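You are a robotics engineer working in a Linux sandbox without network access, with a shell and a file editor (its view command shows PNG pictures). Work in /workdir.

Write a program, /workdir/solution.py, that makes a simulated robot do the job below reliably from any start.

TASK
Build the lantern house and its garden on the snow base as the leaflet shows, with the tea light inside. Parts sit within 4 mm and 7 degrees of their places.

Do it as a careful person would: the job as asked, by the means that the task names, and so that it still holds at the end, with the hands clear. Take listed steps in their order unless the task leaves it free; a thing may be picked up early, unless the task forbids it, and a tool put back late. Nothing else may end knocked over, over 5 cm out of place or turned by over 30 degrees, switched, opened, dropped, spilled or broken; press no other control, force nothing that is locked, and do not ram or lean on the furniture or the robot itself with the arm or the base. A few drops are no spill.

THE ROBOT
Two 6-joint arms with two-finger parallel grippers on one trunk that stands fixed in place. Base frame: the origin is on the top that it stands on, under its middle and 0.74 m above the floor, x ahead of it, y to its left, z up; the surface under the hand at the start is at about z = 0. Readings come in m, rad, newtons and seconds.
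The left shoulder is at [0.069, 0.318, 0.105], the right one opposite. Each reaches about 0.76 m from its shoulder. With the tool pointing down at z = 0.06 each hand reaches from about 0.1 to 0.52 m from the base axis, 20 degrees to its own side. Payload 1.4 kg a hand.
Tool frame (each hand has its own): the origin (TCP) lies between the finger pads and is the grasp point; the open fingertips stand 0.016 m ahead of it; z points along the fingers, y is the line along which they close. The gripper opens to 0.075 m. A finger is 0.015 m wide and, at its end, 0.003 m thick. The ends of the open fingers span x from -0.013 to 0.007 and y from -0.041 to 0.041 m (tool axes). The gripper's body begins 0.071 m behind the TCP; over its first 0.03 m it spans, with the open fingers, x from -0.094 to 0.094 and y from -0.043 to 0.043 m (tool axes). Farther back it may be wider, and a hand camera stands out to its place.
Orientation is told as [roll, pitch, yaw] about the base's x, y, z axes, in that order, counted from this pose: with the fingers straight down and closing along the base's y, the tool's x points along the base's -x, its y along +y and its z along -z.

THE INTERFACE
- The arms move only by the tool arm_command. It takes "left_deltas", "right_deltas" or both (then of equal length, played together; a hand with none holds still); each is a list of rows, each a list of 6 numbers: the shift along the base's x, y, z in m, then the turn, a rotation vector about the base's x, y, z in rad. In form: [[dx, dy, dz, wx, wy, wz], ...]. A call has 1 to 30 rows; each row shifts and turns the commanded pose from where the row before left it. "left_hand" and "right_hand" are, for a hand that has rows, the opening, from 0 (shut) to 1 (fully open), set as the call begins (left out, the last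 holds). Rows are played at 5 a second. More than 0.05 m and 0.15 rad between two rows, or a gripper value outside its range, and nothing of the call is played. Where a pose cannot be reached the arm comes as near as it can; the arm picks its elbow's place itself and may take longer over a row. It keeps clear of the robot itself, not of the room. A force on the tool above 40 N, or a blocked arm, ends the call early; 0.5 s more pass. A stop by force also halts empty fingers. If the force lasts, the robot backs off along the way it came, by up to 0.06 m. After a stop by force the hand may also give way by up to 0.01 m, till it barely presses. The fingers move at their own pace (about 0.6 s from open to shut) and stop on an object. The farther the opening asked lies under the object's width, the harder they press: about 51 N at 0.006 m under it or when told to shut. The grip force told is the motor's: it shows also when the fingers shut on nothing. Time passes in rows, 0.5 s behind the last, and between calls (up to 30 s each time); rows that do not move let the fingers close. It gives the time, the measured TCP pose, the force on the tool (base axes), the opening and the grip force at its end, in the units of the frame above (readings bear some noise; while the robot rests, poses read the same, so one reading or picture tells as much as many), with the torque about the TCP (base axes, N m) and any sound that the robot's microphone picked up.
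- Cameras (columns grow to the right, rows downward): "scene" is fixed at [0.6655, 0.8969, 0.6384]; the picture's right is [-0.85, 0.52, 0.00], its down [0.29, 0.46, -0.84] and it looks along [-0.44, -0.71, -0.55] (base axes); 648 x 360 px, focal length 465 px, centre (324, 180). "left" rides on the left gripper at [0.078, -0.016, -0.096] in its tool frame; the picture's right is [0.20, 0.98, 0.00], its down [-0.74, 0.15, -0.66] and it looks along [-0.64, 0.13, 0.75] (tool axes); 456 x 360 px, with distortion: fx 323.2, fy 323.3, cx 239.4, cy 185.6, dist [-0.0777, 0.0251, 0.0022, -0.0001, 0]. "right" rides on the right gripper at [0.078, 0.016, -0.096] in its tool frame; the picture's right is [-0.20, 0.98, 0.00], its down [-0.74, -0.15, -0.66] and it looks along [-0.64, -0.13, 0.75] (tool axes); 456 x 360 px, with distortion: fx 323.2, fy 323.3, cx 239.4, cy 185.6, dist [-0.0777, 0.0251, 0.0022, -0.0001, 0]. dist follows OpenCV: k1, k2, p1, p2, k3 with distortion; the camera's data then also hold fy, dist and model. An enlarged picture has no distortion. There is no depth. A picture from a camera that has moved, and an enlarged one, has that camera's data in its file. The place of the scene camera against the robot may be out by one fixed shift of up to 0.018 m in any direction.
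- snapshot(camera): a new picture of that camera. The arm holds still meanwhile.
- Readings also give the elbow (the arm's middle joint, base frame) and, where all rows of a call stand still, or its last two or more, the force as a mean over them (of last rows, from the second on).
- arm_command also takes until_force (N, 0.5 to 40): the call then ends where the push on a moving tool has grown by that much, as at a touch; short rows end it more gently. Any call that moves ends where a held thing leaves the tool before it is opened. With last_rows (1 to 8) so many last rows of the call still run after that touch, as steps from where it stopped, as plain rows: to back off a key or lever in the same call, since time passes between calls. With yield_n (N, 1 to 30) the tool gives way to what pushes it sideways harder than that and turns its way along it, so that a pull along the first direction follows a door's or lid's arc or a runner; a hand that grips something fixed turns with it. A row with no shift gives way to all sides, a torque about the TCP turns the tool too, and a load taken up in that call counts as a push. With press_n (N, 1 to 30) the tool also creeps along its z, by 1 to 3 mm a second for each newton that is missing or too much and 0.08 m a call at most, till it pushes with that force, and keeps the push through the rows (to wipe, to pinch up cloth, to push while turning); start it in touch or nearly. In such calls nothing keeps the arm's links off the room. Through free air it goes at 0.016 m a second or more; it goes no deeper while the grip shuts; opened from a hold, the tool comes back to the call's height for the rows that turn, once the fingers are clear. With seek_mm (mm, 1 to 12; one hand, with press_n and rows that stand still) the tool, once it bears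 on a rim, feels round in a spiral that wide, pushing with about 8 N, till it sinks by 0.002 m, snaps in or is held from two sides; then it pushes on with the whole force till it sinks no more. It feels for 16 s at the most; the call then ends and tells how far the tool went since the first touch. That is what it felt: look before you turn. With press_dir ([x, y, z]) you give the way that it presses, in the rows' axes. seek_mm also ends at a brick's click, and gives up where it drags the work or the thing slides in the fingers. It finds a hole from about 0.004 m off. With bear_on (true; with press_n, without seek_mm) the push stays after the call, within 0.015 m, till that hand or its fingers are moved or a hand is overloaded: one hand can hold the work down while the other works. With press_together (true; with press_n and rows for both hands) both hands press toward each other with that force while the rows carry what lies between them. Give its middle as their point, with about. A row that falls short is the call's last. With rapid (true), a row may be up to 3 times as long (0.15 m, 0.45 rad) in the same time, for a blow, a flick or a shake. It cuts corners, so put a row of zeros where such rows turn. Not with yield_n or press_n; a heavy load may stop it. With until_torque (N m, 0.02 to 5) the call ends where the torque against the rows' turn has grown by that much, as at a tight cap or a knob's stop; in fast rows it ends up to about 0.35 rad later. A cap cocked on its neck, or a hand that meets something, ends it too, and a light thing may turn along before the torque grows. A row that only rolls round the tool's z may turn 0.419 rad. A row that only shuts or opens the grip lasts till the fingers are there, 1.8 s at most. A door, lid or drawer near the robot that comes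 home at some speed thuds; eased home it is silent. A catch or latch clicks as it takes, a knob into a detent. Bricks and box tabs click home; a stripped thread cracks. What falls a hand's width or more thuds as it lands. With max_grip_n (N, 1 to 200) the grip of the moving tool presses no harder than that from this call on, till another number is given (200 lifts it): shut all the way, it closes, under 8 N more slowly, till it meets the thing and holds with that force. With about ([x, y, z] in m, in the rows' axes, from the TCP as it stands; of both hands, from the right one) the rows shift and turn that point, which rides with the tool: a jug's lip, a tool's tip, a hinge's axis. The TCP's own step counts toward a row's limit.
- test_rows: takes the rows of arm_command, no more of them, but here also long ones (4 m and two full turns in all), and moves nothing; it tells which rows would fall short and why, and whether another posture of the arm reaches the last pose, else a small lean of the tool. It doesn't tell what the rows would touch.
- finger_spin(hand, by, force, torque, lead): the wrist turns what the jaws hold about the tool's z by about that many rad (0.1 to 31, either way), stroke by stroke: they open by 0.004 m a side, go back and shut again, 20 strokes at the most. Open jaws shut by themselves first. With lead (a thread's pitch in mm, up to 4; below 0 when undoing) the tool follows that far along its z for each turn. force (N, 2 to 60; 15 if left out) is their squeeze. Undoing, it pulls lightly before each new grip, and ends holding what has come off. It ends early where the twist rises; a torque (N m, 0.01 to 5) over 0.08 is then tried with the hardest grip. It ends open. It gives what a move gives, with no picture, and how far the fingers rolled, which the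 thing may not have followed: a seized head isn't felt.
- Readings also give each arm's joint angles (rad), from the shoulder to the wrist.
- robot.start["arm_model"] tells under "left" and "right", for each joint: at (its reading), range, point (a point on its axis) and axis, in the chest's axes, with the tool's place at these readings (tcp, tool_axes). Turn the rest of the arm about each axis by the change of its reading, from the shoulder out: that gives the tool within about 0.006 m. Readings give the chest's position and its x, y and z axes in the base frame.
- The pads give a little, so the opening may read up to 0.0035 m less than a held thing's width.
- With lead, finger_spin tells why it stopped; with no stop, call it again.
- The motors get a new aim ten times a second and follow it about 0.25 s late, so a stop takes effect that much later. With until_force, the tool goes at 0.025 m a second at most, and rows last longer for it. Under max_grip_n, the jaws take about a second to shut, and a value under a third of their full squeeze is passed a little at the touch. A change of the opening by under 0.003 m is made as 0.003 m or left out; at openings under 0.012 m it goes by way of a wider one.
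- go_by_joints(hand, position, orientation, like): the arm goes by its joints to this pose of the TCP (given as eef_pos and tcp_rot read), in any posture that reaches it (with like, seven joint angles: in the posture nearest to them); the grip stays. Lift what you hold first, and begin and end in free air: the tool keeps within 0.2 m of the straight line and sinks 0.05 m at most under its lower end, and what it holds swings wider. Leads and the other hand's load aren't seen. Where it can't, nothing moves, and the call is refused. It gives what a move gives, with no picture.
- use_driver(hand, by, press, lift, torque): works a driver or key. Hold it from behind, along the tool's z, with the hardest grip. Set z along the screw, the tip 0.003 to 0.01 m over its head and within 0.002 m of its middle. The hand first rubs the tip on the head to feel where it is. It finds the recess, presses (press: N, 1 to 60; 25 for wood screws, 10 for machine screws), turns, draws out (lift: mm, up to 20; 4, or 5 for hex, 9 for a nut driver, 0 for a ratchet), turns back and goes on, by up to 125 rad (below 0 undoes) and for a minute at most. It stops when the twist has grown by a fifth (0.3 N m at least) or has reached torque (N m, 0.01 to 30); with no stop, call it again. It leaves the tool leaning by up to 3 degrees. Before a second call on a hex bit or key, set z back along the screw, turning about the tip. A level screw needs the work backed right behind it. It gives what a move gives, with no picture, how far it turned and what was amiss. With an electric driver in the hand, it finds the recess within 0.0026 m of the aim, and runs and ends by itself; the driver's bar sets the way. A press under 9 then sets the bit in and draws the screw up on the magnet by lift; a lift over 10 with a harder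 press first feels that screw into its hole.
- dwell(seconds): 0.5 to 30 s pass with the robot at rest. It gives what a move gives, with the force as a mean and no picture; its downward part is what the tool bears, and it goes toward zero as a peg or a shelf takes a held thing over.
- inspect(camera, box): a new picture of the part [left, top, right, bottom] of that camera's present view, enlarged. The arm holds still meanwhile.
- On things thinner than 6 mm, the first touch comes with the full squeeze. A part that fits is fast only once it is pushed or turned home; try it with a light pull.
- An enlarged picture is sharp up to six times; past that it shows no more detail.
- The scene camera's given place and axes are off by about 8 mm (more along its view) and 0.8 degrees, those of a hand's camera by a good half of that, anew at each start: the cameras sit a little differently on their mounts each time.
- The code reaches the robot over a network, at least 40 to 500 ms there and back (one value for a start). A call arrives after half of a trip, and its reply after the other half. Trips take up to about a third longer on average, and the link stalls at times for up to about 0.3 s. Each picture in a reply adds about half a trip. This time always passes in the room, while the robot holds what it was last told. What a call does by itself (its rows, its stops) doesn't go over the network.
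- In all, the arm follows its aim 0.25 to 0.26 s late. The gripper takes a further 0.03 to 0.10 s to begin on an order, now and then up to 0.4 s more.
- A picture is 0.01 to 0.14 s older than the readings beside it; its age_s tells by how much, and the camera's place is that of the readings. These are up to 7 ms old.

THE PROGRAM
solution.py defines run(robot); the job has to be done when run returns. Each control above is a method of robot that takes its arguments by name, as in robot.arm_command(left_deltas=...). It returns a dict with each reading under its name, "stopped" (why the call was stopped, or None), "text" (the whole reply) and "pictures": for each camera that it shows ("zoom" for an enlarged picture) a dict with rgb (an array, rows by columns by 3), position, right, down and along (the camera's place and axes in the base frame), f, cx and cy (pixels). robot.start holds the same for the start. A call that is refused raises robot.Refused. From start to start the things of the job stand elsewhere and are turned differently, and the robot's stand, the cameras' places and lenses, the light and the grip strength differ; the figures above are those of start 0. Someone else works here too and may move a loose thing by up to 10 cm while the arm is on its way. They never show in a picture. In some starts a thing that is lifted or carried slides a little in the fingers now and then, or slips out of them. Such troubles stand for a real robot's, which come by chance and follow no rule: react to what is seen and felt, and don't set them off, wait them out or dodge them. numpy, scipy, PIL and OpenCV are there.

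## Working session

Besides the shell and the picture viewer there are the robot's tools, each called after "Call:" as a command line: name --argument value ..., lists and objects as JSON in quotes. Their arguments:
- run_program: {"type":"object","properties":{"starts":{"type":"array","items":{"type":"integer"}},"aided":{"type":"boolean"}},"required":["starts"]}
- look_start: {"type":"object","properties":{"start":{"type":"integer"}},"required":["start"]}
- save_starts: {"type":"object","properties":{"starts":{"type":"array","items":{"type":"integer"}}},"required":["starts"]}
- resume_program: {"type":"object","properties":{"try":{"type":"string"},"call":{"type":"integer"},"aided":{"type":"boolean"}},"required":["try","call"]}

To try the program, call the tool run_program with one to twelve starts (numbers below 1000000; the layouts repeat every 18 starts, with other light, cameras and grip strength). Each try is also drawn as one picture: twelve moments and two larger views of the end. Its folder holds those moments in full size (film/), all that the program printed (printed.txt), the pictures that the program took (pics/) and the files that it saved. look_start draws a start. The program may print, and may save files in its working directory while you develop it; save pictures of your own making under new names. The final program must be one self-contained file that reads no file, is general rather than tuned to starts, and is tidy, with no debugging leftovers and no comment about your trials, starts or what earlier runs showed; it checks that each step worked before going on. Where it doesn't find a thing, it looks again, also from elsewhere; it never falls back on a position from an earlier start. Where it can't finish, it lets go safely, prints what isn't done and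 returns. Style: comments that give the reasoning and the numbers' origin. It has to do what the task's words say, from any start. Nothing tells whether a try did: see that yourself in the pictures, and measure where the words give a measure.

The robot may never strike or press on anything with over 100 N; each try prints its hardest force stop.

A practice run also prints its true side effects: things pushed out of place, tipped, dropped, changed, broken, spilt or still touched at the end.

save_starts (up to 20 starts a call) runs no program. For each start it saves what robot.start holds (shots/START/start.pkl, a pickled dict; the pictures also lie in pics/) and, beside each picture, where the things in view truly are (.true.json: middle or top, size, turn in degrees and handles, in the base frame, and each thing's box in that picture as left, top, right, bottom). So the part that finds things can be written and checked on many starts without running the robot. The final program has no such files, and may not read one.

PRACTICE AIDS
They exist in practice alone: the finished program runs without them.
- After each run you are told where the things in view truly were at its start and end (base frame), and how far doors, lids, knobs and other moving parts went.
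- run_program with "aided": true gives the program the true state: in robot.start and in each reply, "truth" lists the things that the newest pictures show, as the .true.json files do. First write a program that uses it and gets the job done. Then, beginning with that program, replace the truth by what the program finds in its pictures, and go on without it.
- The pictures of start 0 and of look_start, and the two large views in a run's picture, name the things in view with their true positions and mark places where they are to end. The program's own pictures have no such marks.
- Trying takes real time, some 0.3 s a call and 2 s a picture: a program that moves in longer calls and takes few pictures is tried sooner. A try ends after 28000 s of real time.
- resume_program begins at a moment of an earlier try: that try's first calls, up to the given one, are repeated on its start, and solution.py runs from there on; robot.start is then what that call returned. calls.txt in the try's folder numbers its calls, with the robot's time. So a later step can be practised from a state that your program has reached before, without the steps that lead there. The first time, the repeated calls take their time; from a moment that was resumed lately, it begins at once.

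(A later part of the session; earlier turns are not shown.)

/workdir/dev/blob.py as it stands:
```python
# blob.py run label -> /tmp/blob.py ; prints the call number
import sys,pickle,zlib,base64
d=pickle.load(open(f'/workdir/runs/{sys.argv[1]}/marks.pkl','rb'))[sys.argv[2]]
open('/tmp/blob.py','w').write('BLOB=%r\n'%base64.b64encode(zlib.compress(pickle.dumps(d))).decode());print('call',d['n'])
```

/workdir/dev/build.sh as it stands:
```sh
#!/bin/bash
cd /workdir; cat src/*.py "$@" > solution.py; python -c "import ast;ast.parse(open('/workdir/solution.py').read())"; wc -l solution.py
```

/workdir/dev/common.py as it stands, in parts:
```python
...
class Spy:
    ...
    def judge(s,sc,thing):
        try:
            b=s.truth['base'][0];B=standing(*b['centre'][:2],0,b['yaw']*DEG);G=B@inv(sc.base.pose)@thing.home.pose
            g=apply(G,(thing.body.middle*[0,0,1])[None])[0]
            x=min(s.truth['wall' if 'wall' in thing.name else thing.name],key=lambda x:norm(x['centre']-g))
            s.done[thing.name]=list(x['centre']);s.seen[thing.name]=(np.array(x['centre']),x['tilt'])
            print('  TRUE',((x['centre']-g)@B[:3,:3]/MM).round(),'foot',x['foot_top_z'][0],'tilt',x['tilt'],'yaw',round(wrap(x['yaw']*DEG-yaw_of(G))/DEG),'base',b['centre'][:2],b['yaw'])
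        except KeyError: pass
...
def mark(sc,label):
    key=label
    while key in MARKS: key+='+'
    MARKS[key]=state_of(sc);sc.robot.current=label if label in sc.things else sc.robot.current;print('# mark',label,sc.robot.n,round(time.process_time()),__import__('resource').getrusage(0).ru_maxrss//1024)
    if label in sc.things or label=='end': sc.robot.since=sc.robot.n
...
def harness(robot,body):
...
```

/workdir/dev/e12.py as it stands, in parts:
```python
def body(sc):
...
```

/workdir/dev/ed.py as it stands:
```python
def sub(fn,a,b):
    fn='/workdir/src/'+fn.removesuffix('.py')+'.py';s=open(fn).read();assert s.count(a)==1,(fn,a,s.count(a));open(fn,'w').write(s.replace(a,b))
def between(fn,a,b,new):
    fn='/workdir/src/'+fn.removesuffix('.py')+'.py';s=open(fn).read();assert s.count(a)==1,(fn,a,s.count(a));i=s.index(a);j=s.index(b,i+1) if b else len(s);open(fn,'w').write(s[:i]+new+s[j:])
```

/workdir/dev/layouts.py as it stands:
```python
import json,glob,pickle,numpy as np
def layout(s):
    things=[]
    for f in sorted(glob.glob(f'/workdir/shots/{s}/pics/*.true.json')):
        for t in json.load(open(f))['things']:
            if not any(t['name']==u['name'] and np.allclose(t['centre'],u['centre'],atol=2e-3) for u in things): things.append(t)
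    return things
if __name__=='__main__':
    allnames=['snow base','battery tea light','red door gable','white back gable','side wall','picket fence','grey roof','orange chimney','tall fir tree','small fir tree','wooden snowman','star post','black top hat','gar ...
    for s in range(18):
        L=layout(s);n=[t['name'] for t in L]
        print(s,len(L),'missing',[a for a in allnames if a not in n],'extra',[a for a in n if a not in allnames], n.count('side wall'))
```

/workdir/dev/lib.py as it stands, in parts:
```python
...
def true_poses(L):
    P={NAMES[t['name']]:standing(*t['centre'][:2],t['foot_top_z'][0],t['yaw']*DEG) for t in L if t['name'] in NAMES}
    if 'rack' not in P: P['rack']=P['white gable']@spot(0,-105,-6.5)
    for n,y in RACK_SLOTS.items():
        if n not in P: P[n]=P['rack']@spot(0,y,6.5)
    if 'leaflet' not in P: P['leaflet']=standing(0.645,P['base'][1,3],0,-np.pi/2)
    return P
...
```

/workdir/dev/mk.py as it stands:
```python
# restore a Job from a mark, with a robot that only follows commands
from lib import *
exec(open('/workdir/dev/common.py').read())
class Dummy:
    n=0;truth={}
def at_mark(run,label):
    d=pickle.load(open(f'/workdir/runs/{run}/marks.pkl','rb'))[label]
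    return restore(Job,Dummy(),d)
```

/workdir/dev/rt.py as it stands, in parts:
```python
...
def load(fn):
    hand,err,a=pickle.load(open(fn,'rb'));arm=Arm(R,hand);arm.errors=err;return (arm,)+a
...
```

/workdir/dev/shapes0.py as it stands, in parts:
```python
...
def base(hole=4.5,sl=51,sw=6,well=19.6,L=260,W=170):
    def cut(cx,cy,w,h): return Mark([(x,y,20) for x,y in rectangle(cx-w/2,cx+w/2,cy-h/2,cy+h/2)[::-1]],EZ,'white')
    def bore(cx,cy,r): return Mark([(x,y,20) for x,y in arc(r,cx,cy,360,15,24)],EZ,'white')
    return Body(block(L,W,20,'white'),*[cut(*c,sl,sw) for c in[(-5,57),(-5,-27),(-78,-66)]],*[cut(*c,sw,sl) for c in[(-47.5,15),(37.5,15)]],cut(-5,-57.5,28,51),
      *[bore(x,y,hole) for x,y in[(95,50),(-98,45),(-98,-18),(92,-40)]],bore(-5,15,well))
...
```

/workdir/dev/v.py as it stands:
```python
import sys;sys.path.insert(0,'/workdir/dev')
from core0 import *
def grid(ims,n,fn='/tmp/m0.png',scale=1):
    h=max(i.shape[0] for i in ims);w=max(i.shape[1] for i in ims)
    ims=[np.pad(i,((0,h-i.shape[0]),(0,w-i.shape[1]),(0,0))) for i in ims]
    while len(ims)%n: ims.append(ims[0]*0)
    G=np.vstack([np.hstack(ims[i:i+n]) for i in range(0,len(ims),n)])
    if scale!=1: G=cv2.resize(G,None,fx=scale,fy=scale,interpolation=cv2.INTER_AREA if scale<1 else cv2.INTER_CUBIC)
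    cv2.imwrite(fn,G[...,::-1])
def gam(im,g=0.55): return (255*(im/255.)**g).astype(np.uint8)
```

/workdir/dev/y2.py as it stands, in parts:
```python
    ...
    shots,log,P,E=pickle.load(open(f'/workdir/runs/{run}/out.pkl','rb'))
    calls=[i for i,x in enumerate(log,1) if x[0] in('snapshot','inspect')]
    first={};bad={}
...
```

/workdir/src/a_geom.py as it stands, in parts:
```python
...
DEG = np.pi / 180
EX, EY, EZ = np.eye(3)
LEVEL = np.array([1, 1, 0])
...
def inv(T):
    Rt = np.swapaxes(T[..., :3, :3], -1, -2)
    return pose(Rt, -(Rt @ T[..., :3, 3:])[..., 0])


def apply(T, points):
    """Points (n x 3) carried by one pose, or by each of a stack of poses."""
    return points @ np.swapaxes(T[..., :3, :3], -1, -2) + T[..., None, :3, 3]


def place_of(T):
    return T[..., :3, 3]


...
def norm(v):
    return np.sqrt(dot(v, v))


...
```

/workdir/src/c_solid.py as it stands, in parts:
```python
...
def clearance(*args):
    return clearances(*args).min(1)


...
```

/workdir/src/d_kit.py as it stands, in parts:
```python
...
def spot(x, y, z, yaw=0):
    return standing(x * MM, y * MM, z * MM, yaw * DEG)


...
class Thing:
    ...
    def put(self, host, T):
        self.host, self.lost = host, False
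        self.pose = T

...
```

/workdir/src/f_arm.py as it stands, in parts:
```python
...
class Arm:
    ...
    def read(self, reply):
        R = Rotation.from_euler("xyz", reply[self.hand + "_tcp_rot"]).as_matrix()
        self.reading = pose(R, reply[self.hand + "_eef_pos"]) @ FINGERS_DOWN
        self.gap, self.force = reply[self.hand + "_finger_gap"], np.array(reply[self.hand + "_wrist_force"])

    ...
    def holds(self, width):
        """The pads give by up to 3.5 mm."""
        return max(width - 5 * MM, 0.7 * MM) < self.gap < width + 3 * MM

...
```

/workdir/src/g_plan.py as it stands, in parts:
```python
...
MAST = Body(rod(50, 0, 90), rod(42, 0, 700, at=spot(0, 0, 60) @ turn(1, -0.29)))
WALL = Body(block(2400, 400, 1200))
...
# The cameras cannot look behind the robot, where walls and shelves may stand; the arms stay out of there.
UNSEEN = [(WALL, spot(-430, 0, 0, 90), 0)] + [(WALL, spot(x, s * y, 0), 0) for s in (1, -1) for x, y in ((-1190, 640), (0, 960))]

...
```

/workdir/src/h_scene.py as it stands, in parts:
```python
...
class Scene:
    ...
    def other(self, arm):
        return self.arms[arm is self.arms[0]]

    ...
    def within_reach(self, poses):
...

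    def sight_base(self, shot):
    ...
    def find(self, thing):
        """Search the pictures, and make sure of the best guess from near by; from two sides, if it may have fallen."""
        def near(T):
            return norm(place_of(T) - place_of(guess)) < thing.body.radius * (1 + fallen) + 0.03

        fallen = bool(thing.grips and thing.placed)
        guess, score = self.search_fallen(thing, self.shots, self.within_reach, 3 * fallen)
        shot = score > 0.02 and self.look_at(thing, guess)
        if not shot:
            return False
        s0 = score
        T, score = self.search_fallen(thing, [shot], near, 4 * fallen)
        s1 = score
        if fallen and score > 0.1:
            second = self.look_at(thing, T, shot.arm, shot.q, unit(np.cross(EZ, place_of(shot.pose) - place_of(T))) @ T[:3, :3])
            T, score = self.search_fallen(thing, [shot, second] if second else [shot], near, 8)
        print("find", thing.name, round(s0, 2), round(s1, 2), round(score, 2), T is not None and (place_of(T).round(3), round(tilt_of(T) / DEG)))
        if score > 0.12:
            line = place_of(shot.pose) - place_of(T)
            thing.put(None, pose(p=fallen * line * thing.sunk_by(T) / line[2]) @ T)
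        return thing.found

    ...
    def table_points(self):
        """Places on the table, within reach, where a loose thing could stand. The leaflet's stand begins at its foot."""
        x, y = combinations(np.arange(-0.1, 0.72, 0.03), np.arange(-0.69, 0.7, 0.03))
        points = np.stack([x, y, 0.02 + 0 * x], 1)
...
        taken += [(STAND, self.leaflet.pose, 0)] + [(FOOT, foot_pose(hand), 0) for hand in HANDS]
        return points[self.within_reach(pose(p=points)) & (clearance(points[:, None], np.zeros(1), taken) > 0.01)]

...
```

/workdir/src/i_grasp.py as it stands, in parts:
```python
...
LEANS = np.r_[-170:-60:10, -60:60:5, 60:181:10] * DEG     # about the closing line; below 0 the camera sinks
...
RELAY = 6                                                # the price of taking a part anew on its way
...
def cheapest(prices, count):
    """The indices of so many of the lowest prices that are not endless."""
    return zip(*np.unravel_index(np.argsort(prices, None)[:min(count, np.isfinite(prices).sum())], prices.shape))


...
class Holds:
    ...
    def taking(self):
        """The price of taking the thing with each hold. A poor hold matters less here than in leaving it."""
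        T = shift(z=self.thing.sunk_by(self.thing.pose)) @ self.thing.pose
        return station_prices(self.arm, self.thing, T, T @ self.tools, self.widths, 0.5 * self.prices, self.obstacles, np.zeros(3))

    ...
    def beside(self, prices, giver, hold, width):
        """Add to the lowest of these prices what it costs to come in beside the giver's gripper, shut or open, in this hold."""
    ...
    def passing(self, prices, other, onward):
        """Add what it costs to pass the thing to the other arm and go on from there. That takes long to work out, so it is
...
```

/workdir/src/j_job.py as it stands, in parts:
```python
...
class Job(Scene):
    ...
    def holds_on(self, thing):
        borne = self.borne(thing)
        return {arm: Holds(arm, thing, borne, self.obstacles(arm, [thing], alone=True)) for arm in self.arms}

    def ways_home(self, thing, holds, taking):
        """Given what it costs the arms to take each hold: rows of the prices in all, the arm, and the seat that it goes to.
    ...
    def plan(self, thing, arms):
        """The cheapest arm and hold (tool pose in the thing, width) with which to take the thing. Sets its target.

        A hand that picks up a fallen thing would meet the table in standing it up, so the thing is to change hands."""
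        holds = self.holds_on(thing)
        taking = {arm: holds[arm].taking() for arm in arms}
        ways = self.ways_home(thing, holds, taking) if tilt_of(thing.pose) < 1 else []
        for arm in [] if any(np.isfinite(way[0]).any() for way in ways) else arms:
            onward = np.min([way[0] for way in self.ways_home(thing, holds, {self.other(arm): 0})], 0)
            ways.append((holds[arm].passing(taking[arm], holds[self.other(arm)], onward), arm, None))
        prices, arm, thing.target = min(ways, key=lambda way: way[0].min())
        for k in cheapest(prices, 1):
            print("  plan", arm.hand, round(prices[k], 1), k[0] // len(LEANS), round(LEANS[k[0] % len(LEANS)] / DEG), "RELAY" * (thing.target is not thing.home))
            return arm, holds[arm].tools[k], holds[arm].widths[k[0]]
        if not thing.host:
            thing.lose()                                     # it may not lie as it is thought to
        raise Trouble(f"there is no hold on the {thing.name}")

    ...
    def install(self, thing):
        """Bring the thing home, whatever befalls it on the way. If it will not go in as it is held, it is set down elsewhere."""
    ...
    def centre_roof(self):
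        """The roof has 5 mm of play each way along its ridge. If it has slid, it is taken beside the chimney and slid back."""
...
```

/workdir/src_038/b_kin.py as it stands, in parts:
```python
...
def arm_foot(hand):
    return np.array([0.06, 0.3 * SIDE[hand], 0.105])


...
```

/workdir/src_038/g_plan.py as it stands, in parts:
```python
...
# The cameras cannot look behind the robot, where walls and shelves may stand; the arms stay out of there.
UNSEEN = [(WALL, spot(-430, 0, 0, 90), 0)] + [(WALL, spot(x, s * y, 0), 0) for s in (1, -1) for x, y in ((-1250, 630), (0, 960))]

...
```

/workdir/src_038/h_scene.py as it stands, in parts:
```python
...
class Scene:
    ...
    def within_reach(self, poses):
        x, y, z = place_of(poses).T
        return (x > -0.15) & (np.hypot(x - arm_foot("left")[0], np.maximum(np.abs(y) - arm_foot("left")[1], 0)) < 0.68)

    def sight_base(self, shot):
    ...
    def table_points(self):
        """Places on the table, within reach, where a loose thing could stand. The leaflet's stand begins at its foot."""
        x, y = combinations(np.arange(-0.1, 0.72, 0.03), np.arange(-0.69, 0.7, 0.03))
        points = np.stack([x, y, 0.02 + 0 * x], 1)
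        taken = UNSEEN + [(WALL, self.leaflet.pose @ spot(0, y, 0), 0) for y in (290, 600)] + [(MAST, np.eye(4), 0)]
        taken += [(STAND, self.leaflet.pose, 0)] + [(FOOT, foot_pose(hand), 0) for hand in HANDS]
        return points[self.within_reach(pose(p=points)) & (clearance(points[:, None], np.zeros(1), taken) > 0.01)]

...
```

View /tmp/m0.png

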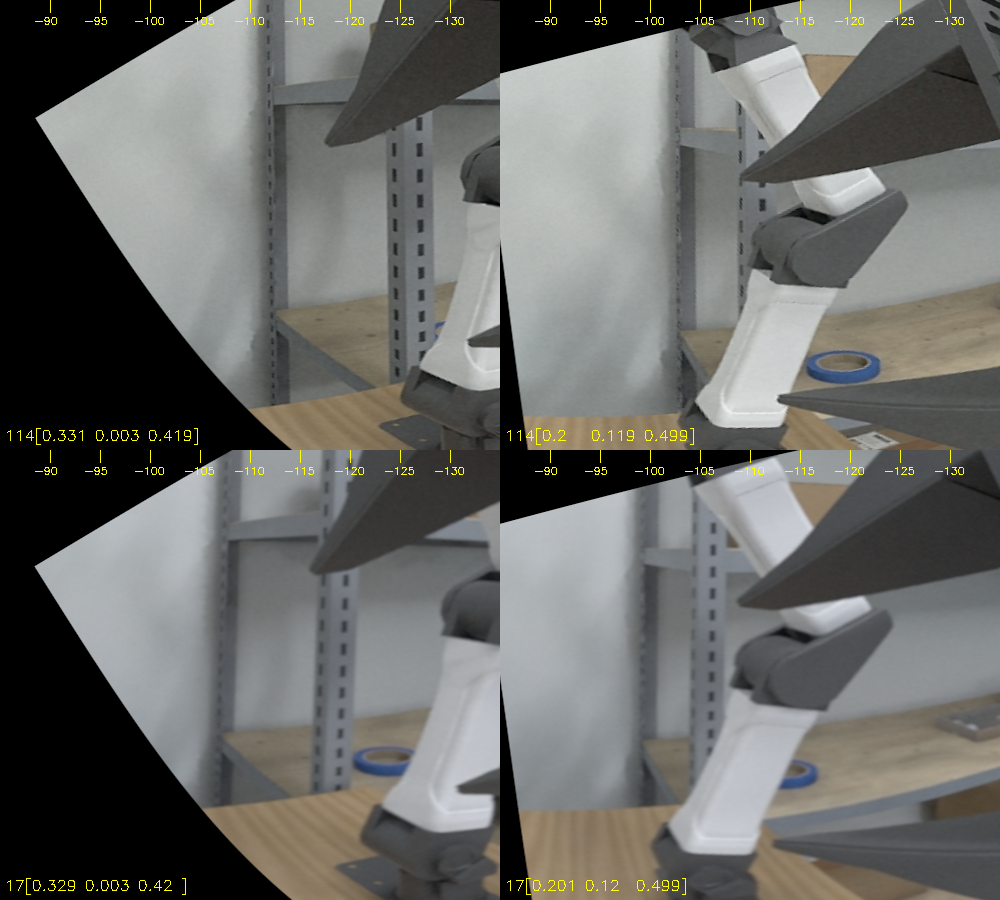

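```bash
cd /workdir/dev; python - <<'E'
from ed import *
sub('g_plan',"((-1250, 630), (0, 960))","((-1190, 640), (0, 960))")
sub('h_scene',"""        x, y, z = place_of(poses).T
        return (x > -0.15) & (np.hypot(x - arm_foot("left")[0], np.maximum(np.abs(y) - arm_foot("left")[1], 0)) < 0.68)
""","""        places = place_of(poses) * LEVEL
        near = np.hypot(places[:, 0] - arm_foot("left")[0], np.maximum(np.abs(places[:, 1]) - arm_foot("left")[1], 0)) < 0.68
        return near & (clearance(places[:, None] + 0.1 * EZ, np.zeros(1), UNSEEN) > 0.02)
""")
sub('h_scene',"""        taken = UNSEEN + [(WALL, self.leaflet.pose @ spot(0, y, 0), 0) for y in (290, 600)] + [(MAST, np.eye(4), 0)]
""","""        taken = [(WALL, self.leaflet.pose @ spot(0, y, 0), 0) for y in (290, 600)] + [(MAST, np.eye(4), 0)]
""")
E
OMP_NUM_THREADS=1 python - <<'E'
from lib import *
from mk import *
import re
for run in sorted(glob.glob('/workdir/runs/039_*')+glob.glob('/workdir/runs/04[08]_*')):
    run=os.path.basename(run);s=int(run.split('start')[1])
    try: sc=at_mark(run,'tea light')
    except Exception as e: print(run,e);continue
    P=true_poses(layout(s%18));G=P['base']@inv(sc.base.pose)
    d={n:round(norm((apply(G@t.pose,t.body.middle[None])[0]-apply(P[n],t.body.middle[None])[0])[:2])*1000) for n,t in sc.things.items() if n in P and t.root is t and n!='leaflet'}
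    print(run,{n:v for n,v in d.items() if v>20})
E
grep -h "^find" ../runs/048_start112/log.txt | head -20
```

```text
039_start54 {}
039_start58 {}
039_start60 {}
039_start70 {}
039_start81 {}
039_start85 {}
040_start101 {}
040_start54 {}
040_start90 {}
040_start92 {}
040_start95 {}
040_start99 {}
048_start109 {}
048_start111 {}
048_start112 {'hat': 410}
048_start114 {}
048_start115 {}
048_start121 {}
find rack 0.19 0.15 0.15 (array([ 0.291,  0.194, -0.001]), 1)
find garden block 0.25 0.24 0.24 (array([ 0.385, -0.286, -0.003]), 0)
find roof 0.29 0.4 0.4 (array([ 0.473, -0.125, -0.005]), 0)
find tall tree 0.28 0.32 0.32 (array([ 0.435, -0.461, -0.003]), 1)
find small tree 0.28 0.3 0.3 (array([ 0.153, -0.075,  0.   ]), 0)
find tea light 0.31 0.37 0.37 (array([ 0.477,  0.01 , -0.001]), 0)
find snowman 0.17 0.24 0.24 (array([ 0.556, -0.336, -0.004]), 0)
find chimney 0.4 0.25 0.25 (array([ 0.36 , -0.445, -0.   ]), 1)
find hat 0.1 0.04 0.04 (array([ 0.044, -0.806,  0.014]), 105)
find hat 0.1 0.06 0.06 (array([ 0.037, -0.813,  0.014]), 105)
find hat 0.05 0.09 0.09 (array([ 0.066, -0.712,  0.013]), 105)
find hat 0.1 0 0 False
find hat 0.06 0.06 0.06 (array([-0.07 ,  0.804,  0.014]), 105)
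find hat 0.06 0.13 0.13 (array([-0.032, -0.775,  0.013]), 105)
find tea light 0.34 0.47 0.45 (array([ 0.509,  0.103, -0.002]), 3)
find chimney 0.1 0.32 0.31 (array([ 0.404, -0.445,  0.004]), 83)
```

```bash
cd /workdir; python - <<'E'
import re,glob,collections
D=collections.defaultdict(list)
for f in sorted(glob.glob('runs/039_*/printed.txt')+glob.glob('runs/039_*/log.txt')+glob.glob('runs/04[08]_*/log.txt')):
    for l in open(f):
        m=re.match(r'find (\D+) ([\d.]+) ([\d.]+) ([\d.]+)',l)
        if m: D[m[1]].append(float(m[4]))
for k,v in D.items(): print(k,sorted(v))
E
```

```text
rack [0.13, 0.15, 0.15, 0.16, 0.16, 0.17, 0.17, 0.17, 0.17, 0.17, 0.17, 0.17, 0.17, 0.19, 0.19, 0.19, 0.19, 0.21]
garden block [0.14, 0.21, 0.23, 0.23, 0.23, 0.24, 0.24, 0.25, 0.25, 0.26, 0.27, 0.27, 0.27, 0.27, 0.28, 0.29, 0.3, 0.32]
roof [0.3, 0.31, 0.31, 0.32, 0.35, 0.36, 0.39, 0.39, 0.4, 0.4, 0.4, 0.4, 0.42, 0.42, 0.43, 0.44, 0.45, 0.48, 0.5]
tall tree [0.3, 0.3, 0.31, 0.31, 0.31, 0.32, 0.32, 0.32, 0.33, 0.33, 0.33, 0.33, 0.33, 0.33, 0.33, 0.33, 0.34, 0.35]
small tree [0.27, 0.28, 0.28, 0.29, 0.3, 0.3, 0.3, 0.31, 0.32, 0.33, 0.33, 0.33, 0.33, 0.34, 0.34, 0.34, 0.34, 0.35]
tea light [0.22, 0.25, 0.27, 0.34, 0.34, 0.37, 0.4, 0.43, 0.43, 0.44, 0.45, 0.45, 0.45, 0.46, 0.47, 0.48, 0.52, 0.53, 0.54]
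snowman [0.17, 0.2, 0.2, 0.21, 0.22, 0.22, 0.22, 0.23, 0.23, 0.24, 0.24, 0.26, 0.27, 0.28, 0.28, 0.29, 0.29, 0.3]
chimney [0.2, 0.21, 0.23, 0.24, 0.24, 0.25, 0.25, 0.25, 0.25, 0.27, 0.28, 0.28, 0.28, 0.28, 0.29, 0.29, 0.3, 0.31, 0.33]
hat [0.0, 0.01, 0.02, 0.03, 0.04, 0.06, 0.06, 0.09, 0.13, 0.36, 0.37, 0.38, 0.39, 0.39, 0.39, 0.4, 0.4, 0.4, 0.41, 0.41, 0.41, 0.41, 0.42, 0.42, 0.43, 0.43]
```

```bash
cd /workdir/dev; python - <<'E'
from ed import *
sub('h_scene',"""        if score > 0.12:
""","""        if score > (0.2 if thing.name == "hat" else 0.12):   # any dark corner is a little like the hat
""")
E
cat > e13.py <<'E'
GO_ON=True
def body(sc):
    for a in sc.arms: a.read(sc.robot.start);a.command=a.reading
    t=sc.undone[0];mark(sc,t.name);sc.install(t);sc.centre_roof();sc.robot.judge(sc,t);print('END')
def run(robot): harness(robot,body)
E
cd ..; python dev/blob.py 048_start112 chimney; dev/build.sh dev/common.py /tmp/blob.py dev/e13.py
```

```text
call 406
2608 solution.py
```

Call:
resume_program --try "048_start112" --call 417 --aided true

```text
start 112: the program ran to its end; ended at 1202 s after 32 calls; force stops 0; side effects: none; picture: runs/050_start112/film.png
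truly, at the start (base frame, m): snow base middle [0.305, -0.064, 0.01], turned -88.0 degrees; battery tea light middle [0.478, 0.017, 0.019], turned -135.0 degrees; red door gable middle [0.335, 0.221, 0.066], turned -64.0 degrees; white back gable middle [0.384, 0.245, 0.066], turned -64.0 degrees; side wall middle [0.237, 0.172, 0.043], turned -64.0 degrees; side wall middle [0.286, 0.196, 0.043], turned -64.0 degrees; picket fence middle [0.187, 0.147, 0.029], turned -64.0 degrees; grey roof middle [0.475, -0.115, 0.04], turned 95.0 degrees; orange chimney middle [0.371, -0.433, 0.021], turned 167.0 degrees; tall fir tree middle [0.443, -0.446, 0.055], turned -104.0 degrees; small fir tree middle [0.157, -0.072, 0.038], turned -39.0 degrees; wooden snowman middle [0.563, -0.322, 0.038], turned 106.0 degrees; star post middle [0.39, -0.31, 0.063], turned -90.0 degrees; black top hat middle [0.154, -0.4, 0.009], turned 152.0 degrees; wall block middle [0.29, 0.198, 0.008], turned -64.0 degrees; garden block middle [0.39, -0.275, 0.008], turned -90.0 degrees
truly, at the end (base frame, m): snow base middle [0.305, -0.064, 0.01], turned -88.0 degrees; red door gable middle [0.278, -0.06, 0.07], turned -88.0 degrees; white back gable middle [0.362, -0.057, 0.07], turned -88.0 degrees; picket fence middle [0.187, 0.147, 0.029], turned -64.0 degrees; grey roof middle [0.32, -0.059, 0.113], turned 92.0 degrees; orange chimney middle [0.398, -0.415, 0.009], turned -165.0 degrees; tall fir tree middle [0.443, -0.446, 0.055], turned -104.0 degrees; small fir tree middle [0.157, -0.072, 0.038], turned -39.0 degrees; wooden snowman middle [0.563, -0.322, 0.038], turned 106.0 degrees; star post middle [0.39, -0.31, 0.063], turned -90.0 degrees; black top hat middle [0.154,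 -0.4, 0.009], turned 152.0 degrees; garden block middle [0.39, -0.275, 0.008], turned -90.0 degrees; lantern house leaflet middle [0.646, -0.06, 0.133], turned -90.0 degrees
TROUBLE the chimney does not get into its place
cpu 83 calls 438 pics 16 MB 228
```

```bash
cd /workdir; cut -c1-150 runs/050_start112/log.txt
```

```text
# mark chimney 406 1 113
  plan right 1.5 0 35 
   track r chimney  0.0 0 [0.4 0.4 0. ] [-0.  0.  0.]
the chimney is not where it was; trying again
   track r chimney  0.0 0 [ 0.3 -0.3  0. ] [ 0. -0. -0.]
find chimney 0.37 0.41 0.39 (array([ 0.402, -0.446,  0.006]), 86)
there is no hold on the chimney; trying again
   track r chimney  0.71 78 [ 1.   1.7 -0.7] [-0.   0.  -0.1]
there is no hold on the chimney; trying again
   track r chimney  0.65 72 [ 0.1 -0.  -1.2] [-0.  -0.   0.1]
there is no hold on the chimney; trying again
   track r chimney  0.77 82 [ 2.2  0.1 -0.2] [ 0.1  0.  -0. ]
there is no hold on the chimney; trying again
   track r chimney  0.87 92 [ 0.4 -0.3 -0.8] [ 0.  0. -0.]
there is no hold on the chimney; trying again
   track r chimney  0.8 86 [-0.4 -0.3 -1. ] [ 0.   0.  -0.1]
there is no hold on the chimney; trying again
   track r chimney  0.8 86 [ 0.6 -0.1 -0.8] [ 0.   0.  -0.1]
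there is no hold on the chimney; trying again
   track r chimney  0.84 90 [ 0.7 -1.  -0.5] [ 0.1  0.  -0.2]
there is no hold on the chimney; trying again
   track r chimney  0.87 92 [ 1.   0.4 -0.4] [0.1 0.  0.2]
there is no hold on the chimney; trying again
   track r chimney  0.9 94 [-0.3 -0.5 -0.4] [0.1 0.1 0.1]
there is no hold on the chimney; trying again
   track r chimney  0.9 95 [-0.1 -1.2 -0.1] [ 0.1  0.  -0.1]
there is no hold on the chimney; trying again
   track r chimney  0.81 87 [-0.6  1.7 -0.1] [0.  0.  0.2]
there is no hold on the chimney; trying again
   track r chimney  0.83 89 [1.6 0.6 0.2] [ 0.   0.  -0.1]
there is no hold on the chimney; trying again
TROUBLE the chimney does not get into its place
cpu 83 calls 438 pics 16 MB 228
```

```bash
cd /workdir/dev; cat > y3.py <<'E'
from lib import *
from mk import *
sc=at_mark('048_start112','chimney')
shots,log,P,E=pickle.load(open('/workdir/runs/048_start112/out.pkl','rb'))
x=shots[[i for i,x in enumerate(log,1) if x[0] in('snapshot','inspect')].index(427)]
th=sc.things['chimney'];th.put(None,x[4]@x[10][-1][1])
arm=sc.arms[1];HH=sc.holds_on(th);H=HH[arm];o=sc.other(arm)
pr=H.taking();print(np.isfinite(pr).sum(),pr.min())
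print([(k[0]//len(LEANS),round(LEANS[k[0]%len(LEANS)]/DEG),k[1],round(pr[k],1)) for k in cheapest(pr,30)])
onward=np.min([w[0] for w in sc.ways_home(th,HH,{o:0})],0)
for g in range(len(th.grips)): print(g,[(round(LEANS[l]/DEG),round(onward[g*len(LEANS)+l].min(),1)) for l in range(len(LEANS)) if np.isfinite(onward[g*len(LEANS)+l].min())])
for k in cheapest(pr,8):
    b=HH[o].beside(onward,arm,H.tools[k],H.widths[k[0]]);print(k,b.min())
E
OMP_NUM_THREADS=1 python y3.py | sed 's/np.float64//g;s/np.int64//g'
```

```text
13 1.4015524981750174
[(1, 60, 6, 1.4), (1, 55, 6, 1.6), (0, 60, 6, 2.5), (0, 55, 6, 2.7), (0, 50, 6, 3.0), (1, 45, 6, 3.0), (0, 45, 6, 3.2), (0, 40, 6, 3.6), (2, 50, 6, 3.6), (1, 50, 6, 3.9), (2, 45, 6, 4.0), (1, 40, 6, 4.1), (2, 40, 6, 4.3)]
0 [(-100, 4.9), (-90, 3.6), (-80, 3.1), (-70, 2.7), (-60, 2.3), (-55, 2.1), (-50, 1.9), (-45, 1.7), (-40, 1.5), (-35, 1.4), (-30, 1.3), (-25, 1.7), (25, 3.2), (30, 2.9), (35, 2.8), (40, 2.0), (45, 1.6), (50, 2.1), (55, 3.4), (60, 4.2)]
1 [(-100, 8.1), (-90, 6.6), (-80, 6.2), (-70, 5.7), (-60, 5.3), (-55, 5.1), (-50, 4.9), (-45, 4.8), (-40, 4.6), (-35, 4.4), (-30, 4.3), (-25, 4.9), (25, 6.2), (30, 5.8), (35, 5.7), (40, 5.3), (45, 4.9), (50, 5.3), (55, 6.2), (60, 7.0)]
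2 [(-70, 14.2), (-60, 8.6), (-55, 9.1), (20, 8.9), (25, 8.6), (30, 8.4), (35, 8.3), (40, 8.3), (45, 8.4), (50, 8.6), (55, 8.9), (60, 9.8)]
3 []
(83, 6) inf
(82, 6) inf
(35, 6) inf
(34, 6) inf
(33, 6) inf
(80, 6) inf
(32, 6) inf
(31, 6) inf
```

```bash
cd /workdir/dev; python - <<'E'
from ed import *
sub('j_job',"""        A hand that picks up a fallen thing would meet the table in standing it up, so the thing is to change hands.\"\"\"
""","""        A hand that picks up a fallen thing would meet the table in standing it up, so the thing is to change hands. In a
        tight corner no hold may allow that; then any will do, to lay it where there is more room.\"\"\"
""")
sub('j_job',"""            ways.append((holds[arm].passing(taking[arm], holds[self.other(arm)], onward), arm, None))
""","""            passing = holds[arm].passing(taking[arm], holds[self.other(arm)], onward)
            ways.append((np.minimum(passing, taking[arm] + 10 * RELAY), arm, None))
""")
E
cd ..; dev/build.sh dev/common.py /tmp/blob.py dev/e13.py
```

```text
2610 solution.py
```

Call:
resume_program --try "048_start112" --call 417 --aided true

```text
start 112: the program ran to its end; ended at 1242 s after 61 calls; force stops 0; side effects: none; picture: runs/051_start112/film.png
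truly, at the start (base frame, m): snow base middle [0.305, -0.064, 0.01], turned -88.0 degrees; battery tea light middle [0.478, 0.017, 0.019], turned -135.0 degrees; red door gable middle [0.335, 0.221, 0.066], turned -64.0 degrees; white back gable middle [0.384, 0.245, 0.066], turned -64.0 degrees; side wall middle [0.237, 0.172, 0.043], turned -64.0 degrees; side wall middle [0.286, 0.196, 0.043], turned -64.0 degrees; picket fence middle [0.187, 0.147, 0.029], turned -64.0 degrees; grey roof middle [0.475, -0.115, 0.04], turned 95.0 degrees; orange chimney middle [0.371, -0.433, 0.021], turned 167.0 degrees; tall fir tree middle [0.443, -0.446, 0.055], turned -104.0 degrees; small fir tree middle [0.157, -0.072, 0.038], turned -39.0 degrees; wooden snowman middle [0.563, -0.322, 0.038], turned 106.0 degrees; star post middle [0.39, -0.31, 0.063], turned -90.0 degrees; black top hat middle [0.154, -0.4, 0.009], turned 152.0 degrees; wall block middle [0.29, 0.198, 0.008], turned -64.0 degrees; garden block middle [0.39, -0.275, 0.008], turned -90.0 degrees
truly, at the end (base frame, m): snow base middle [0.305, -0.064, 0.01], turned -88.0 degrees; red door gable middle [0.278, -0.06, 0.07], turned -88.0 degrees; white back gable middle [0.363, -0.057, 0.07], turned -88.0 degrees; side wall middle [0.319, -0.016, 0.047], turned 2.0 degrees; side wall middle [0.322, -0.101, 0.047], turned 2.0 degrees; picket fence middle [0.187, 0.147, 0.029], turned -64.0 degrees; grey roof middle [0.321, -0.059, 0.113], turned 92.0 degrees; orange chimney middle [0.321, -0.059, 0.162], turned 149.0 degrees; tall fir tree middle [0.443, -0.446, 0.055], turned -104.0 degrees; small fir tree middle [0.157, -0.072, 0.038], turned -39.0 degrees; wooden snowman middle [0.563, -0.322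, 0.038], turned 106.0 degrees; star post middle [0.39, -0.31, 0.063], turned -90.0 degrees; black top hat middle [0.154, -0.4, 0.009], turned 152.0 degrees; garden block middle [0.39, -0.275, 0.008], turned -90.0 degrees; lantern house leaflet middle [0.646, -0.06, 0.133], turned -90.0 degrees
END
cpu 46 calls 467 pics 22 MB 297
```

```bash
cd /workdir; cut -c1-150 runs/051_start112/log.txt
```

```text
# mark chimney 406 1 113
  plan right 1.5 0 35 
   track r chimney  0.0 0 [ 0.3  0.7 -0. ] [-0.  0.  0.]
the chimney is not where it was; trying again
   track r chimney  0.0 0 [-0.2 -0.9 -0. ] [ 0. -0.  0.]
find chimney 0.34 0.34 0.43 (array([ 0.409, -0.443, -0.004]), 82)
  plan right 13.3 2 55 RELAY
   track r chimney  0.84 88 [ 2.1 -0.1 -0.5] [-0.2 -0.1 -2.3]
  plan right 13.4 2 55 RELAY
   track r chimney WIDE 0.87 83 [ 1.5 -3.8 -1.3] [-2.  -1.9 -0.8]
  grip [-0.7 -0.7 -0.7 -0.1 -0.2  0.2] gap 15.6 17.0
   track r chimney  0.73 35 [ 0.4 -0.2  0.1] [ 0.1 -0.2 -0.1]
  meet 500 345 [ 0.36 -0.07  0.2 ] [0.42 1.03]
  plan left 7.8 0 -40 PASS True
   track r chimney  0.84 41 [ 0.2 -0.  -0.2] [ 0.1 -0.2  0. ]
  watch 200 0.97 1.0 0.26 [-0.56  0.39 -0.73] 0.29
   track l chimney  0.68 54 [-0.7 -0.1 -0.8] [-0.5 -0.5 -0.2]
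   track l chimney WIDE 0.88 91 [-0.1 -3.5  8.5] [-3.2 -1.2 -1.5]
  grip [-0.   0.2 -0.3  0.  -0.   0. ] gap 19.4 20.8
   track l base  0.0 0 [0. 0. 0.] [0. 0. 0.]
   track l base  0.97 302 [-1.4  0.   0.6] [-0.3  0.1 -0.2]
  watch 116 1.0 0.9 0.31 [-0.44 -0.89 -0.06] -0.05
   track l base  0.92 107 [ 2.4  0.4 -1.3] [0.  0.  0.4]
   track r base  0.9 180 [-2.   1.1  1.2] [ 0.7 -0.2 -0.4]
   track l roof  0.91 107 [ 0.3 -0.2 -0.3] [ 0.1 -0.   0.1]
   track r roof  0.92 179 [-0.2  0.6  0.2] [ 0.1 -0.1 -0.3]
   track r chimney  0.69 66 [-2.2  2.3 -0.7] [ 1.9  3.1 -0. ]
   track l chimney  0.72 59 [1.3 0.1 0.9] [ 0.  -0.1 -0. ]
   fused [-1.9  1.4  1.1  1.7  2.7 -0.6] [ 0.   0.6 -0.3  0.2  0.5  0.5] 2.0
   = foot [-7.   1.7 17.4] true-est [-0. -0. -1.] tilt 4 2.6
# mark over chimney 446 38 249
   track l base  0.92 108 [-0.2 -0.6  0.3] [ 0. -0. -0.]
   track r base  0.9 180 [0.1 0.3 0.4] [ 0.  -0.1 -0.2]
   track l roof  0.92 108 [-0.  0.  0.] [ 0. -0.  0.]
   track r roof  0.91 182 [ 0.2  0.3 -0.1] [ 0.1 -0.1 -0.1]
   track r chimney  0.68 63 [-0.1  0.5 -0.3] [1.  0.9 0. ]
   track l chimney WIDE 0.73 60 [ 0.5 -0.1  1.2] [-0.4 -2.7  0.2]
   fused [-2.1  1.5  1.   1.9  2.8 -0.6] [-0.   0.6 -0.3  0.6  0.4  0.6] 2.1
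   = foot [-0.1  0.3  3.5] true-est [-0. -1. -1.] tilt 1 0.2
   dab [-0.  0. -0.] [-1.1  0.1 -5.1] [-0.1 -1.4  0.6]
     on [ -0.5   0.1 -11.5] [ 0.3 -0.7 -0.4]
     on [  0.3  -0.6 -11.8] [-1.   0.7 -0.2]
   track l base  0.87 103 [-1.  -0.5  0.2] [ 0.1 -0.1  0.1]
   track r base  0.94 190 [-0.  -1.4  0.8] [-0.5  0.1  0.3]
   track l roof  0.87 103 [ 0.   0.1 -0. ] [0.1 0.  0. ]
   track r roof  0.92 173 [ 0.4  1.  -0.2] [ 0.2 -0.1 -0.3]
   track r chimney  0.51 32 [-1.2  0.4 -1.1] [ 0.8  0.7 -0. ]
   track l chimney  0.6 28 [ 0.9 -0.   0.8] [-0.1 -0.   0. ]
   fused [-0.8  0.5  0.2  0.5  0.7 -0.1] [-0.2 -0.3 -0.1  0.2  0.   0. ] 0.6
   = foot [  0.5   0.  -12.3] true-est [ 0. -0.  1.] tilt 0 0.2
   home True [ 0.5  0.  -0.8] [-1.   0.7 -0.2]
   track l base  0.93 98 [ 0.3 -0.1  0.8] [-0.1 -0.  -0.1]
   track r base  0.95 192 [ 0.3 -0.2  0.3] [-0.2  0.   0.1]
   track l roof  0.93 98 [-0.  -0.2  0.1] [-0.2 -0.  -0. ]
   track r roof  0.93 173 [ 0.5  1.2 -0.4] [ 0.5 -0.1 -0.3]
   track r chimney  0.88 69 [0.4 0.6 0. ] [ 2.8 -1.3 -0. ]
   track l chimney  0.72 58 [ 0.3  0.4 -0.8] [-0.3 -0.1 -0. ]
   fused [-0.   0.2  0.4  0.8  0.1  0.5] [ 0.1 -0.   0.3  2.3 -1.2 -0.5] 1.4
   = foot [  0.3   0.7 -11.8] true-est [ 1. -1.  1.] tilt 0 0.2
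   sits True [-0.5 -0.3 -0.3 -0.3  0.3  0. ]
   track l base  0.91 87 [-0.5  1.6 -0.6] [ 0.  -0.  -0.2]
   track l roof  0.94 171 [ 0.2 -0.6 -0.6] [-0.3  0.   0.1]
   track r base  0.94 150 [-1.5 -1.1 -0.5] [-0.   0.1 -0. ]
   track r roof  0.88 220 [ 0.5  1.1 -0.5] [ 0.4 -0.  -0.4]
   examined roof 2 [ 0.9 -0.4  0.3 -0.   0.1 -0.1]
  TRUE [ 0.  0. -0.] foot 0.141 tilt 0 yaw 147 base [0.305, -0.064] -88.0
END
cpu 46 calls 467 pics 22 MB 297
```

```bash
cd /workdir; cat dev/sum.py; python - <<'E'
import re,glob,collections
D=collections.defaultdict(list)
for f in sorted(glob.glob('runs/04[08]_*/log.txt')):
    cur=None;c=collections.Counter()
    for l in open(f):
        m=re.match(r'# mark (?!over)(\D+) \d',l)
        if m: cur=m[1]
        if l.startswith('   dab'): c[cur]+=1
    for k,v in c.items(): D[k].append(v)
for k,v in D.items(): print(k,v)
E
sed -n '/mark fence/,/mark hat/p' runs/048_start121/log.txt | cut -c1-130
```

```text
# one line for each part of a run
import sys,re,glob,os
for d in [os.path.basename(x) for a in sys.argv[1:] for x in sorted(glob.glob(f'/workdir/runs/{a}*'))]:
    txt=open(f'/workdir/runs/{d}/'+('log.txt' if os.path.exists(f'/workdir/runs/{d}/log.txt') else 'printed.txt')).read();print('==',d)
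    secs=re.split(r'# mark (?!over)',txt)
    print('  survey:',' '.join(l[:60] for l in secs[0].split('\n') if l and not l.startswith(('find','   track'))),'finds',secs[0].count('find '))
    for sec in secs[1:]:
        L=sec.split('\n');plans=[l.split() for l in L if l.startswith('  plan')];true=[l[7:].split(' base')[0] for l in L if 'TRUE' in l]
        odd=[l.strip()[:90] for l in L[1:] if l and not l.startswith(('  ','# ','find')) or 'WATCH' in l or l.startswith('  !') or 'nowatch' in l or 'back' in l or 'examined' in l or 'resync' in l]
        if odd or sec.count('  grip')>1 or sec.count(' dab ')>4 or os.environ.get('ALL') or (true and max(map(abs,map(float,re.findall(r'-?\d+\.',true[-1].split('foot')[0]))))>2): print(' %-22s'%L[0],plans and ' '.join(plans[-1][1:]),'| grips',sec.count('  grip'),'dabs',sec.count(' dab '),'wide',sec.count('WIDE'),'|',*true[-1:])
        for o in odd[:8]: print('        ',o)
tea light [1, 1, 1, 1, 2, 1, 1, 1, 1, 2, 1, 2]
left wall [1, 2, 1, 2, 3, 1, 1, 1, 1, 2, 1, 1]
right wall [1, 3, 2, 7, 1, 4, 1, 3, 1, 2, 1, 1]
red gable [2, 1, 1, 1, 1, 7, 1, 3, 27, 1, 1, 1]
white gable [2, 3, 1, 1, 10, 1, 1, 1, 1, 1, 1, 1]
roof [1, 4, 2, 1, 1, 1, 1, 1, 1, 1, 1, 1]
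chimney [1, 1, 1, 1, 1, 1, 1, 1, 1, 1, 1]
tall tree [1, 1, 2, 1, 1, 1, 2, 2, 1, 2]
small tree [2, 1, 2, 3, 2, 1, 3, 1, 2, 1]
star [1, 1, 1, 1, 2, 1, 8, 3, 1, 1]
snowman [3, 2, 1, 1, 1, 1, 3, 1, 3, 1]
fence [2, 1, 3, 10, 3, 1, 1, 2, 1, 11]
hat [2, 8, 1, 1, 1, 1, 1, 1, 1, 1]
# mark fence 422 229 390
  plan left 1.9 0 -15 
   track l rack  0.72 350 [-1.   0.5 -0.8] [0.1 0.1 0. ]
   track l fence  0.66 165 [ 0.1 -0.1  0.1] [-0.2 -0.1 -0.1]
  plan left 1.9 0 -15 
   track l rack  0.64 234 [ 0.2 -0.5 -0.5] [ 0.   0.1 -0. ]
  grip [-0.5 -0.1  0.5  0.1 -0.   0.2] gap 4.4 5.0
   track l base  0.82 36 [-1.1  2.1 -0.2] [-0.   0.  -0.1]
  watch 200 0.83 0.92 0.39 [ 0.79  0.04 -0.61] 0.92
   track l base  0.85 35 [-0.  -0.  -0.1] [0. 0. 0.]
   track r base  0.96 129 [1.5 0.1 2.1] [-0.2 -0.1 -0. ]
   track r fence  0.65 101 [-0.4  0.1  0.5] [-0.  -0.1  0.2]
   track l fence  0.68 64 [-1.1 -0.   0.2] [-0.3 -0.3 -0.2]
   fused [-0.1  0.1 -0.2 -0.3 -0.1 -0.1] [-1.2 -1.   0.6 -0.1 -0.   0.1] 0.5
   = foot [ 0.3  2.9 19.7] true-est [ 0.  1. -0.] tilt 3 2.4
# mark over fence 436 236 390
   track l base  0.63 31 [ 0.2  0.4 -0.1] [0. 0. 0.]
   track r base  0.9 101 [ 0.1 -0.4  0.7] [-0.  -0.  -0.1]
   track r fence WIDE 0.66 125 [ 1.1 -1.3  2.6] [ 2.2 -2.7 -2.7]
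   track l fence  0.72 68 [-0.3 -0.1  0.6] [-0.  -0.1  0. ]
   fused [ 1.5 -0.7  1.3  1.  -0.9 -1.2] [-0.9 -0.9  1.7  1.2 -1.8 -1.4] 2.3
   = foot [-0.6  1.4  4.3] true-est [ 1. -1. -1.] tilt 3 2.9
   dab [ 0.2  0.1 -0. ] [ 0.  -0.3  0.8] [-0.8  0.1  4.9]
   dab [ 2.2 -0.1  0.7] [3.1 0.2 0.9] [-0.5  0.5  4.6]
   dab [ 1.5 -0.2  0.7] [ 1.6 -0.2  1. ] [-0.9  0.3  3.7]
   track l base  0.86 43 [0.2 0.4 0.3] [-0.  0.  0.]
   track r base  0.96 120 [0.7 0.1 0.9] [-0.  -0.1 -0. ]
   track r fence  0.62 98 [-0.2  0.4 -0.1] [-0.6  0.7  0.9]
   track l fence  0.71 67 [-0.6 -0.2 -0.2] [-0.3  0.3 -0.3]
   fused [-0.   0.3 -0.5 -0.4  0.1  0.1] [-0.4 -0.2  0.1 -0.1  0.2  0.4] 0.8
   = foot [ 2.2 -2.7  3.9] true-est [0. 0. 0.] tilt 3 2.4
   dab [-0.1 -0.  -0. ] [-0.6 -0.8 -0.3] [-0.1 -0.1  3.7]
   dab [ 0.5  0.4 -0. ] [0.8 0.7 0. ] [-0.6  1.6  3.5]
   dab [-1.2  0.3 -0. ] [-0.8  0.9 -4.9] [-0.3  0.3 -0.2]
     on [-1.   0.9 -9.6] [-0.7  0.5  0.3]
     on [-1.3  0.8 -9.8] [ 0.9 -0.1  4.5]
   track l base  0.52 22 [-0.   0.2 -0.5] [0.  0.  0.1]
   track r base  0.92 96 [ 0.4 -0.   0.7] [-0.  -0.  -0.1]
   track r fence  0.58 73 [1.6 1.1 4.1] [-2.2  0.9 -0.5]
   track l fence  0.69 36 [ 0.  -0.   0.1] [-0.4  0.1 -0.1]
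   fused [ 1.7  1.   3.8 -1.7  0.2 -0.5] [ 0.1  0.   0.4 -0.7  0.3 -0.2] 2.4
   = foot [-2.6  1.  -5.8] true-est [ 3.  0. -3.] tilt 3 3.6
   home False [-2.6  1.   3.7] [ 0.9 -0.1  4.5]
   track l base  0.75 36 [ 0.1  0.7 -0.2] [0.  0.  0.1]
   track r base  0.91 108 [0.2 0.1 0.2] [ 0. -0. -0.]
   track r fence WIDE 0.67 89 [ 0.5 -0.7 -1.9] [ 0.3 -0.4 -0.6]
   track l fence  0.61 55 [-0.4 -0.4  0.8] [-0.4 -0.  -0.3]
   fused [ 0.6  0.1 -1.3  0.2 -0.4 -0.4] [-0.6 -1.2  0.  -0.1 -0.2 -0.6] 1.6
   = foot [0.8 0.1 0.6] true-est [0. 0. 0.] tilt 2 2.3
   dab [-1.6 -0.3 -0.1] [-1.6 -0.5  0.4] [-0.3 -0.1  5.6]
   dab [ 0.1 -0.9 -0. ] [ 0.4 -2.   0.4] [0.2 0.6 5. ]
   dab [1.7 0.2 0. ] [ 2.8 -0.8  0.3] [-0.3 -0.1  5.1]
   track l base  0.91 50 [-0.4 -0.8  0.2] [ 0.  0. -0.]
   track r base  0.92 101 [ 0.2 -0.1  0.5] [ 0. -0. -0.]
   track r fence  0.61 94 [-0.4  0.3 -0.6] [0.4 0.4 0.6]
   track l fence  0.69 64 [ 0.3 -0.   0.8] [-0.5 -0.2 -0.1]
   fused [-0.1  0.   0.2 -0.1  0.1  0.1] [-0.1  0.1  0.1  0.   0.1  0.3] 0.4
   = foot [ 2.  -0.8  3.6] true-est [1. 0. 0.] tilt 2 1.9
   dab [1.6 0.4 0.4] [ 2.1  1.2 -0.2] [0.1 1.2 3.8]
   dab [1.  0.  0.3] [-0.6  0.8 -4. ] [-0.3  0.8 -0.7]
     on [-1.1  1.  -9.4] [-1.1  0.3 -0.3]
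     on [-1.5  0.7 -9.5] [ 0.4 -0.4  2.2]
   track l base  0.52 23 [ 0.3  0.6 -0.5] [0.  0.  0.1]
   track r base  0.95 105 [0.3 0.1 0.1] [ 0. -0.  0.]
   track r fence  0.6 51 [0.6 0.1 0.1] [-0.7  0.  -0.1]
   track l fence  0.6 30 [-0.9  0.1 -0.6] [-0.1  0.2  0.1]
   fused [ 0.2 -0.6 -0.6 -0.5 -0.1 -0.1] [ 0.2  0.1 -0.2 -0.1 -0.   0.1] 0.6
   = foot [-1.3  0.6 -9.1] true-est [ 1.  1. -0.] tilt 3 3.2
   home True [-1.3  0.6  0.4] [ 0.4 -0.4  2.2]
   track l base  0.64 38 [-0.  -0.2 -0. ] [-0.   0.  -0.1]
   track r base  0.94 107 [0.1 0.  0.1] [ 0. -0. -0.]
   track r fence  0.78 112 [-0.3 -0.  -0. ] [1.6 2.1 0.3]
   track l fence  0.62 94 [ 0.6 -0.8 -0.2] [ 1.   0.9 -0.4]
   fused [-0.8  0.8  0.1  0.4  0.7  0.4] [-0.2 -0.   0.1  0.1  0.5  0.4] 1.0
   = foot [ 0.1 -0.1 -9.6] true-est [-0.  1.  0.] tilt 0 0.3
   sits True [ 0.1  0.7 -0.1 -2.1 -0.  -0.1]
  TRUE [-0.  2.  0.] foot 0.011 tilt 0 yaw 0 base [0.298, 0.22] -131.0
# mark hat 480 250 390
```

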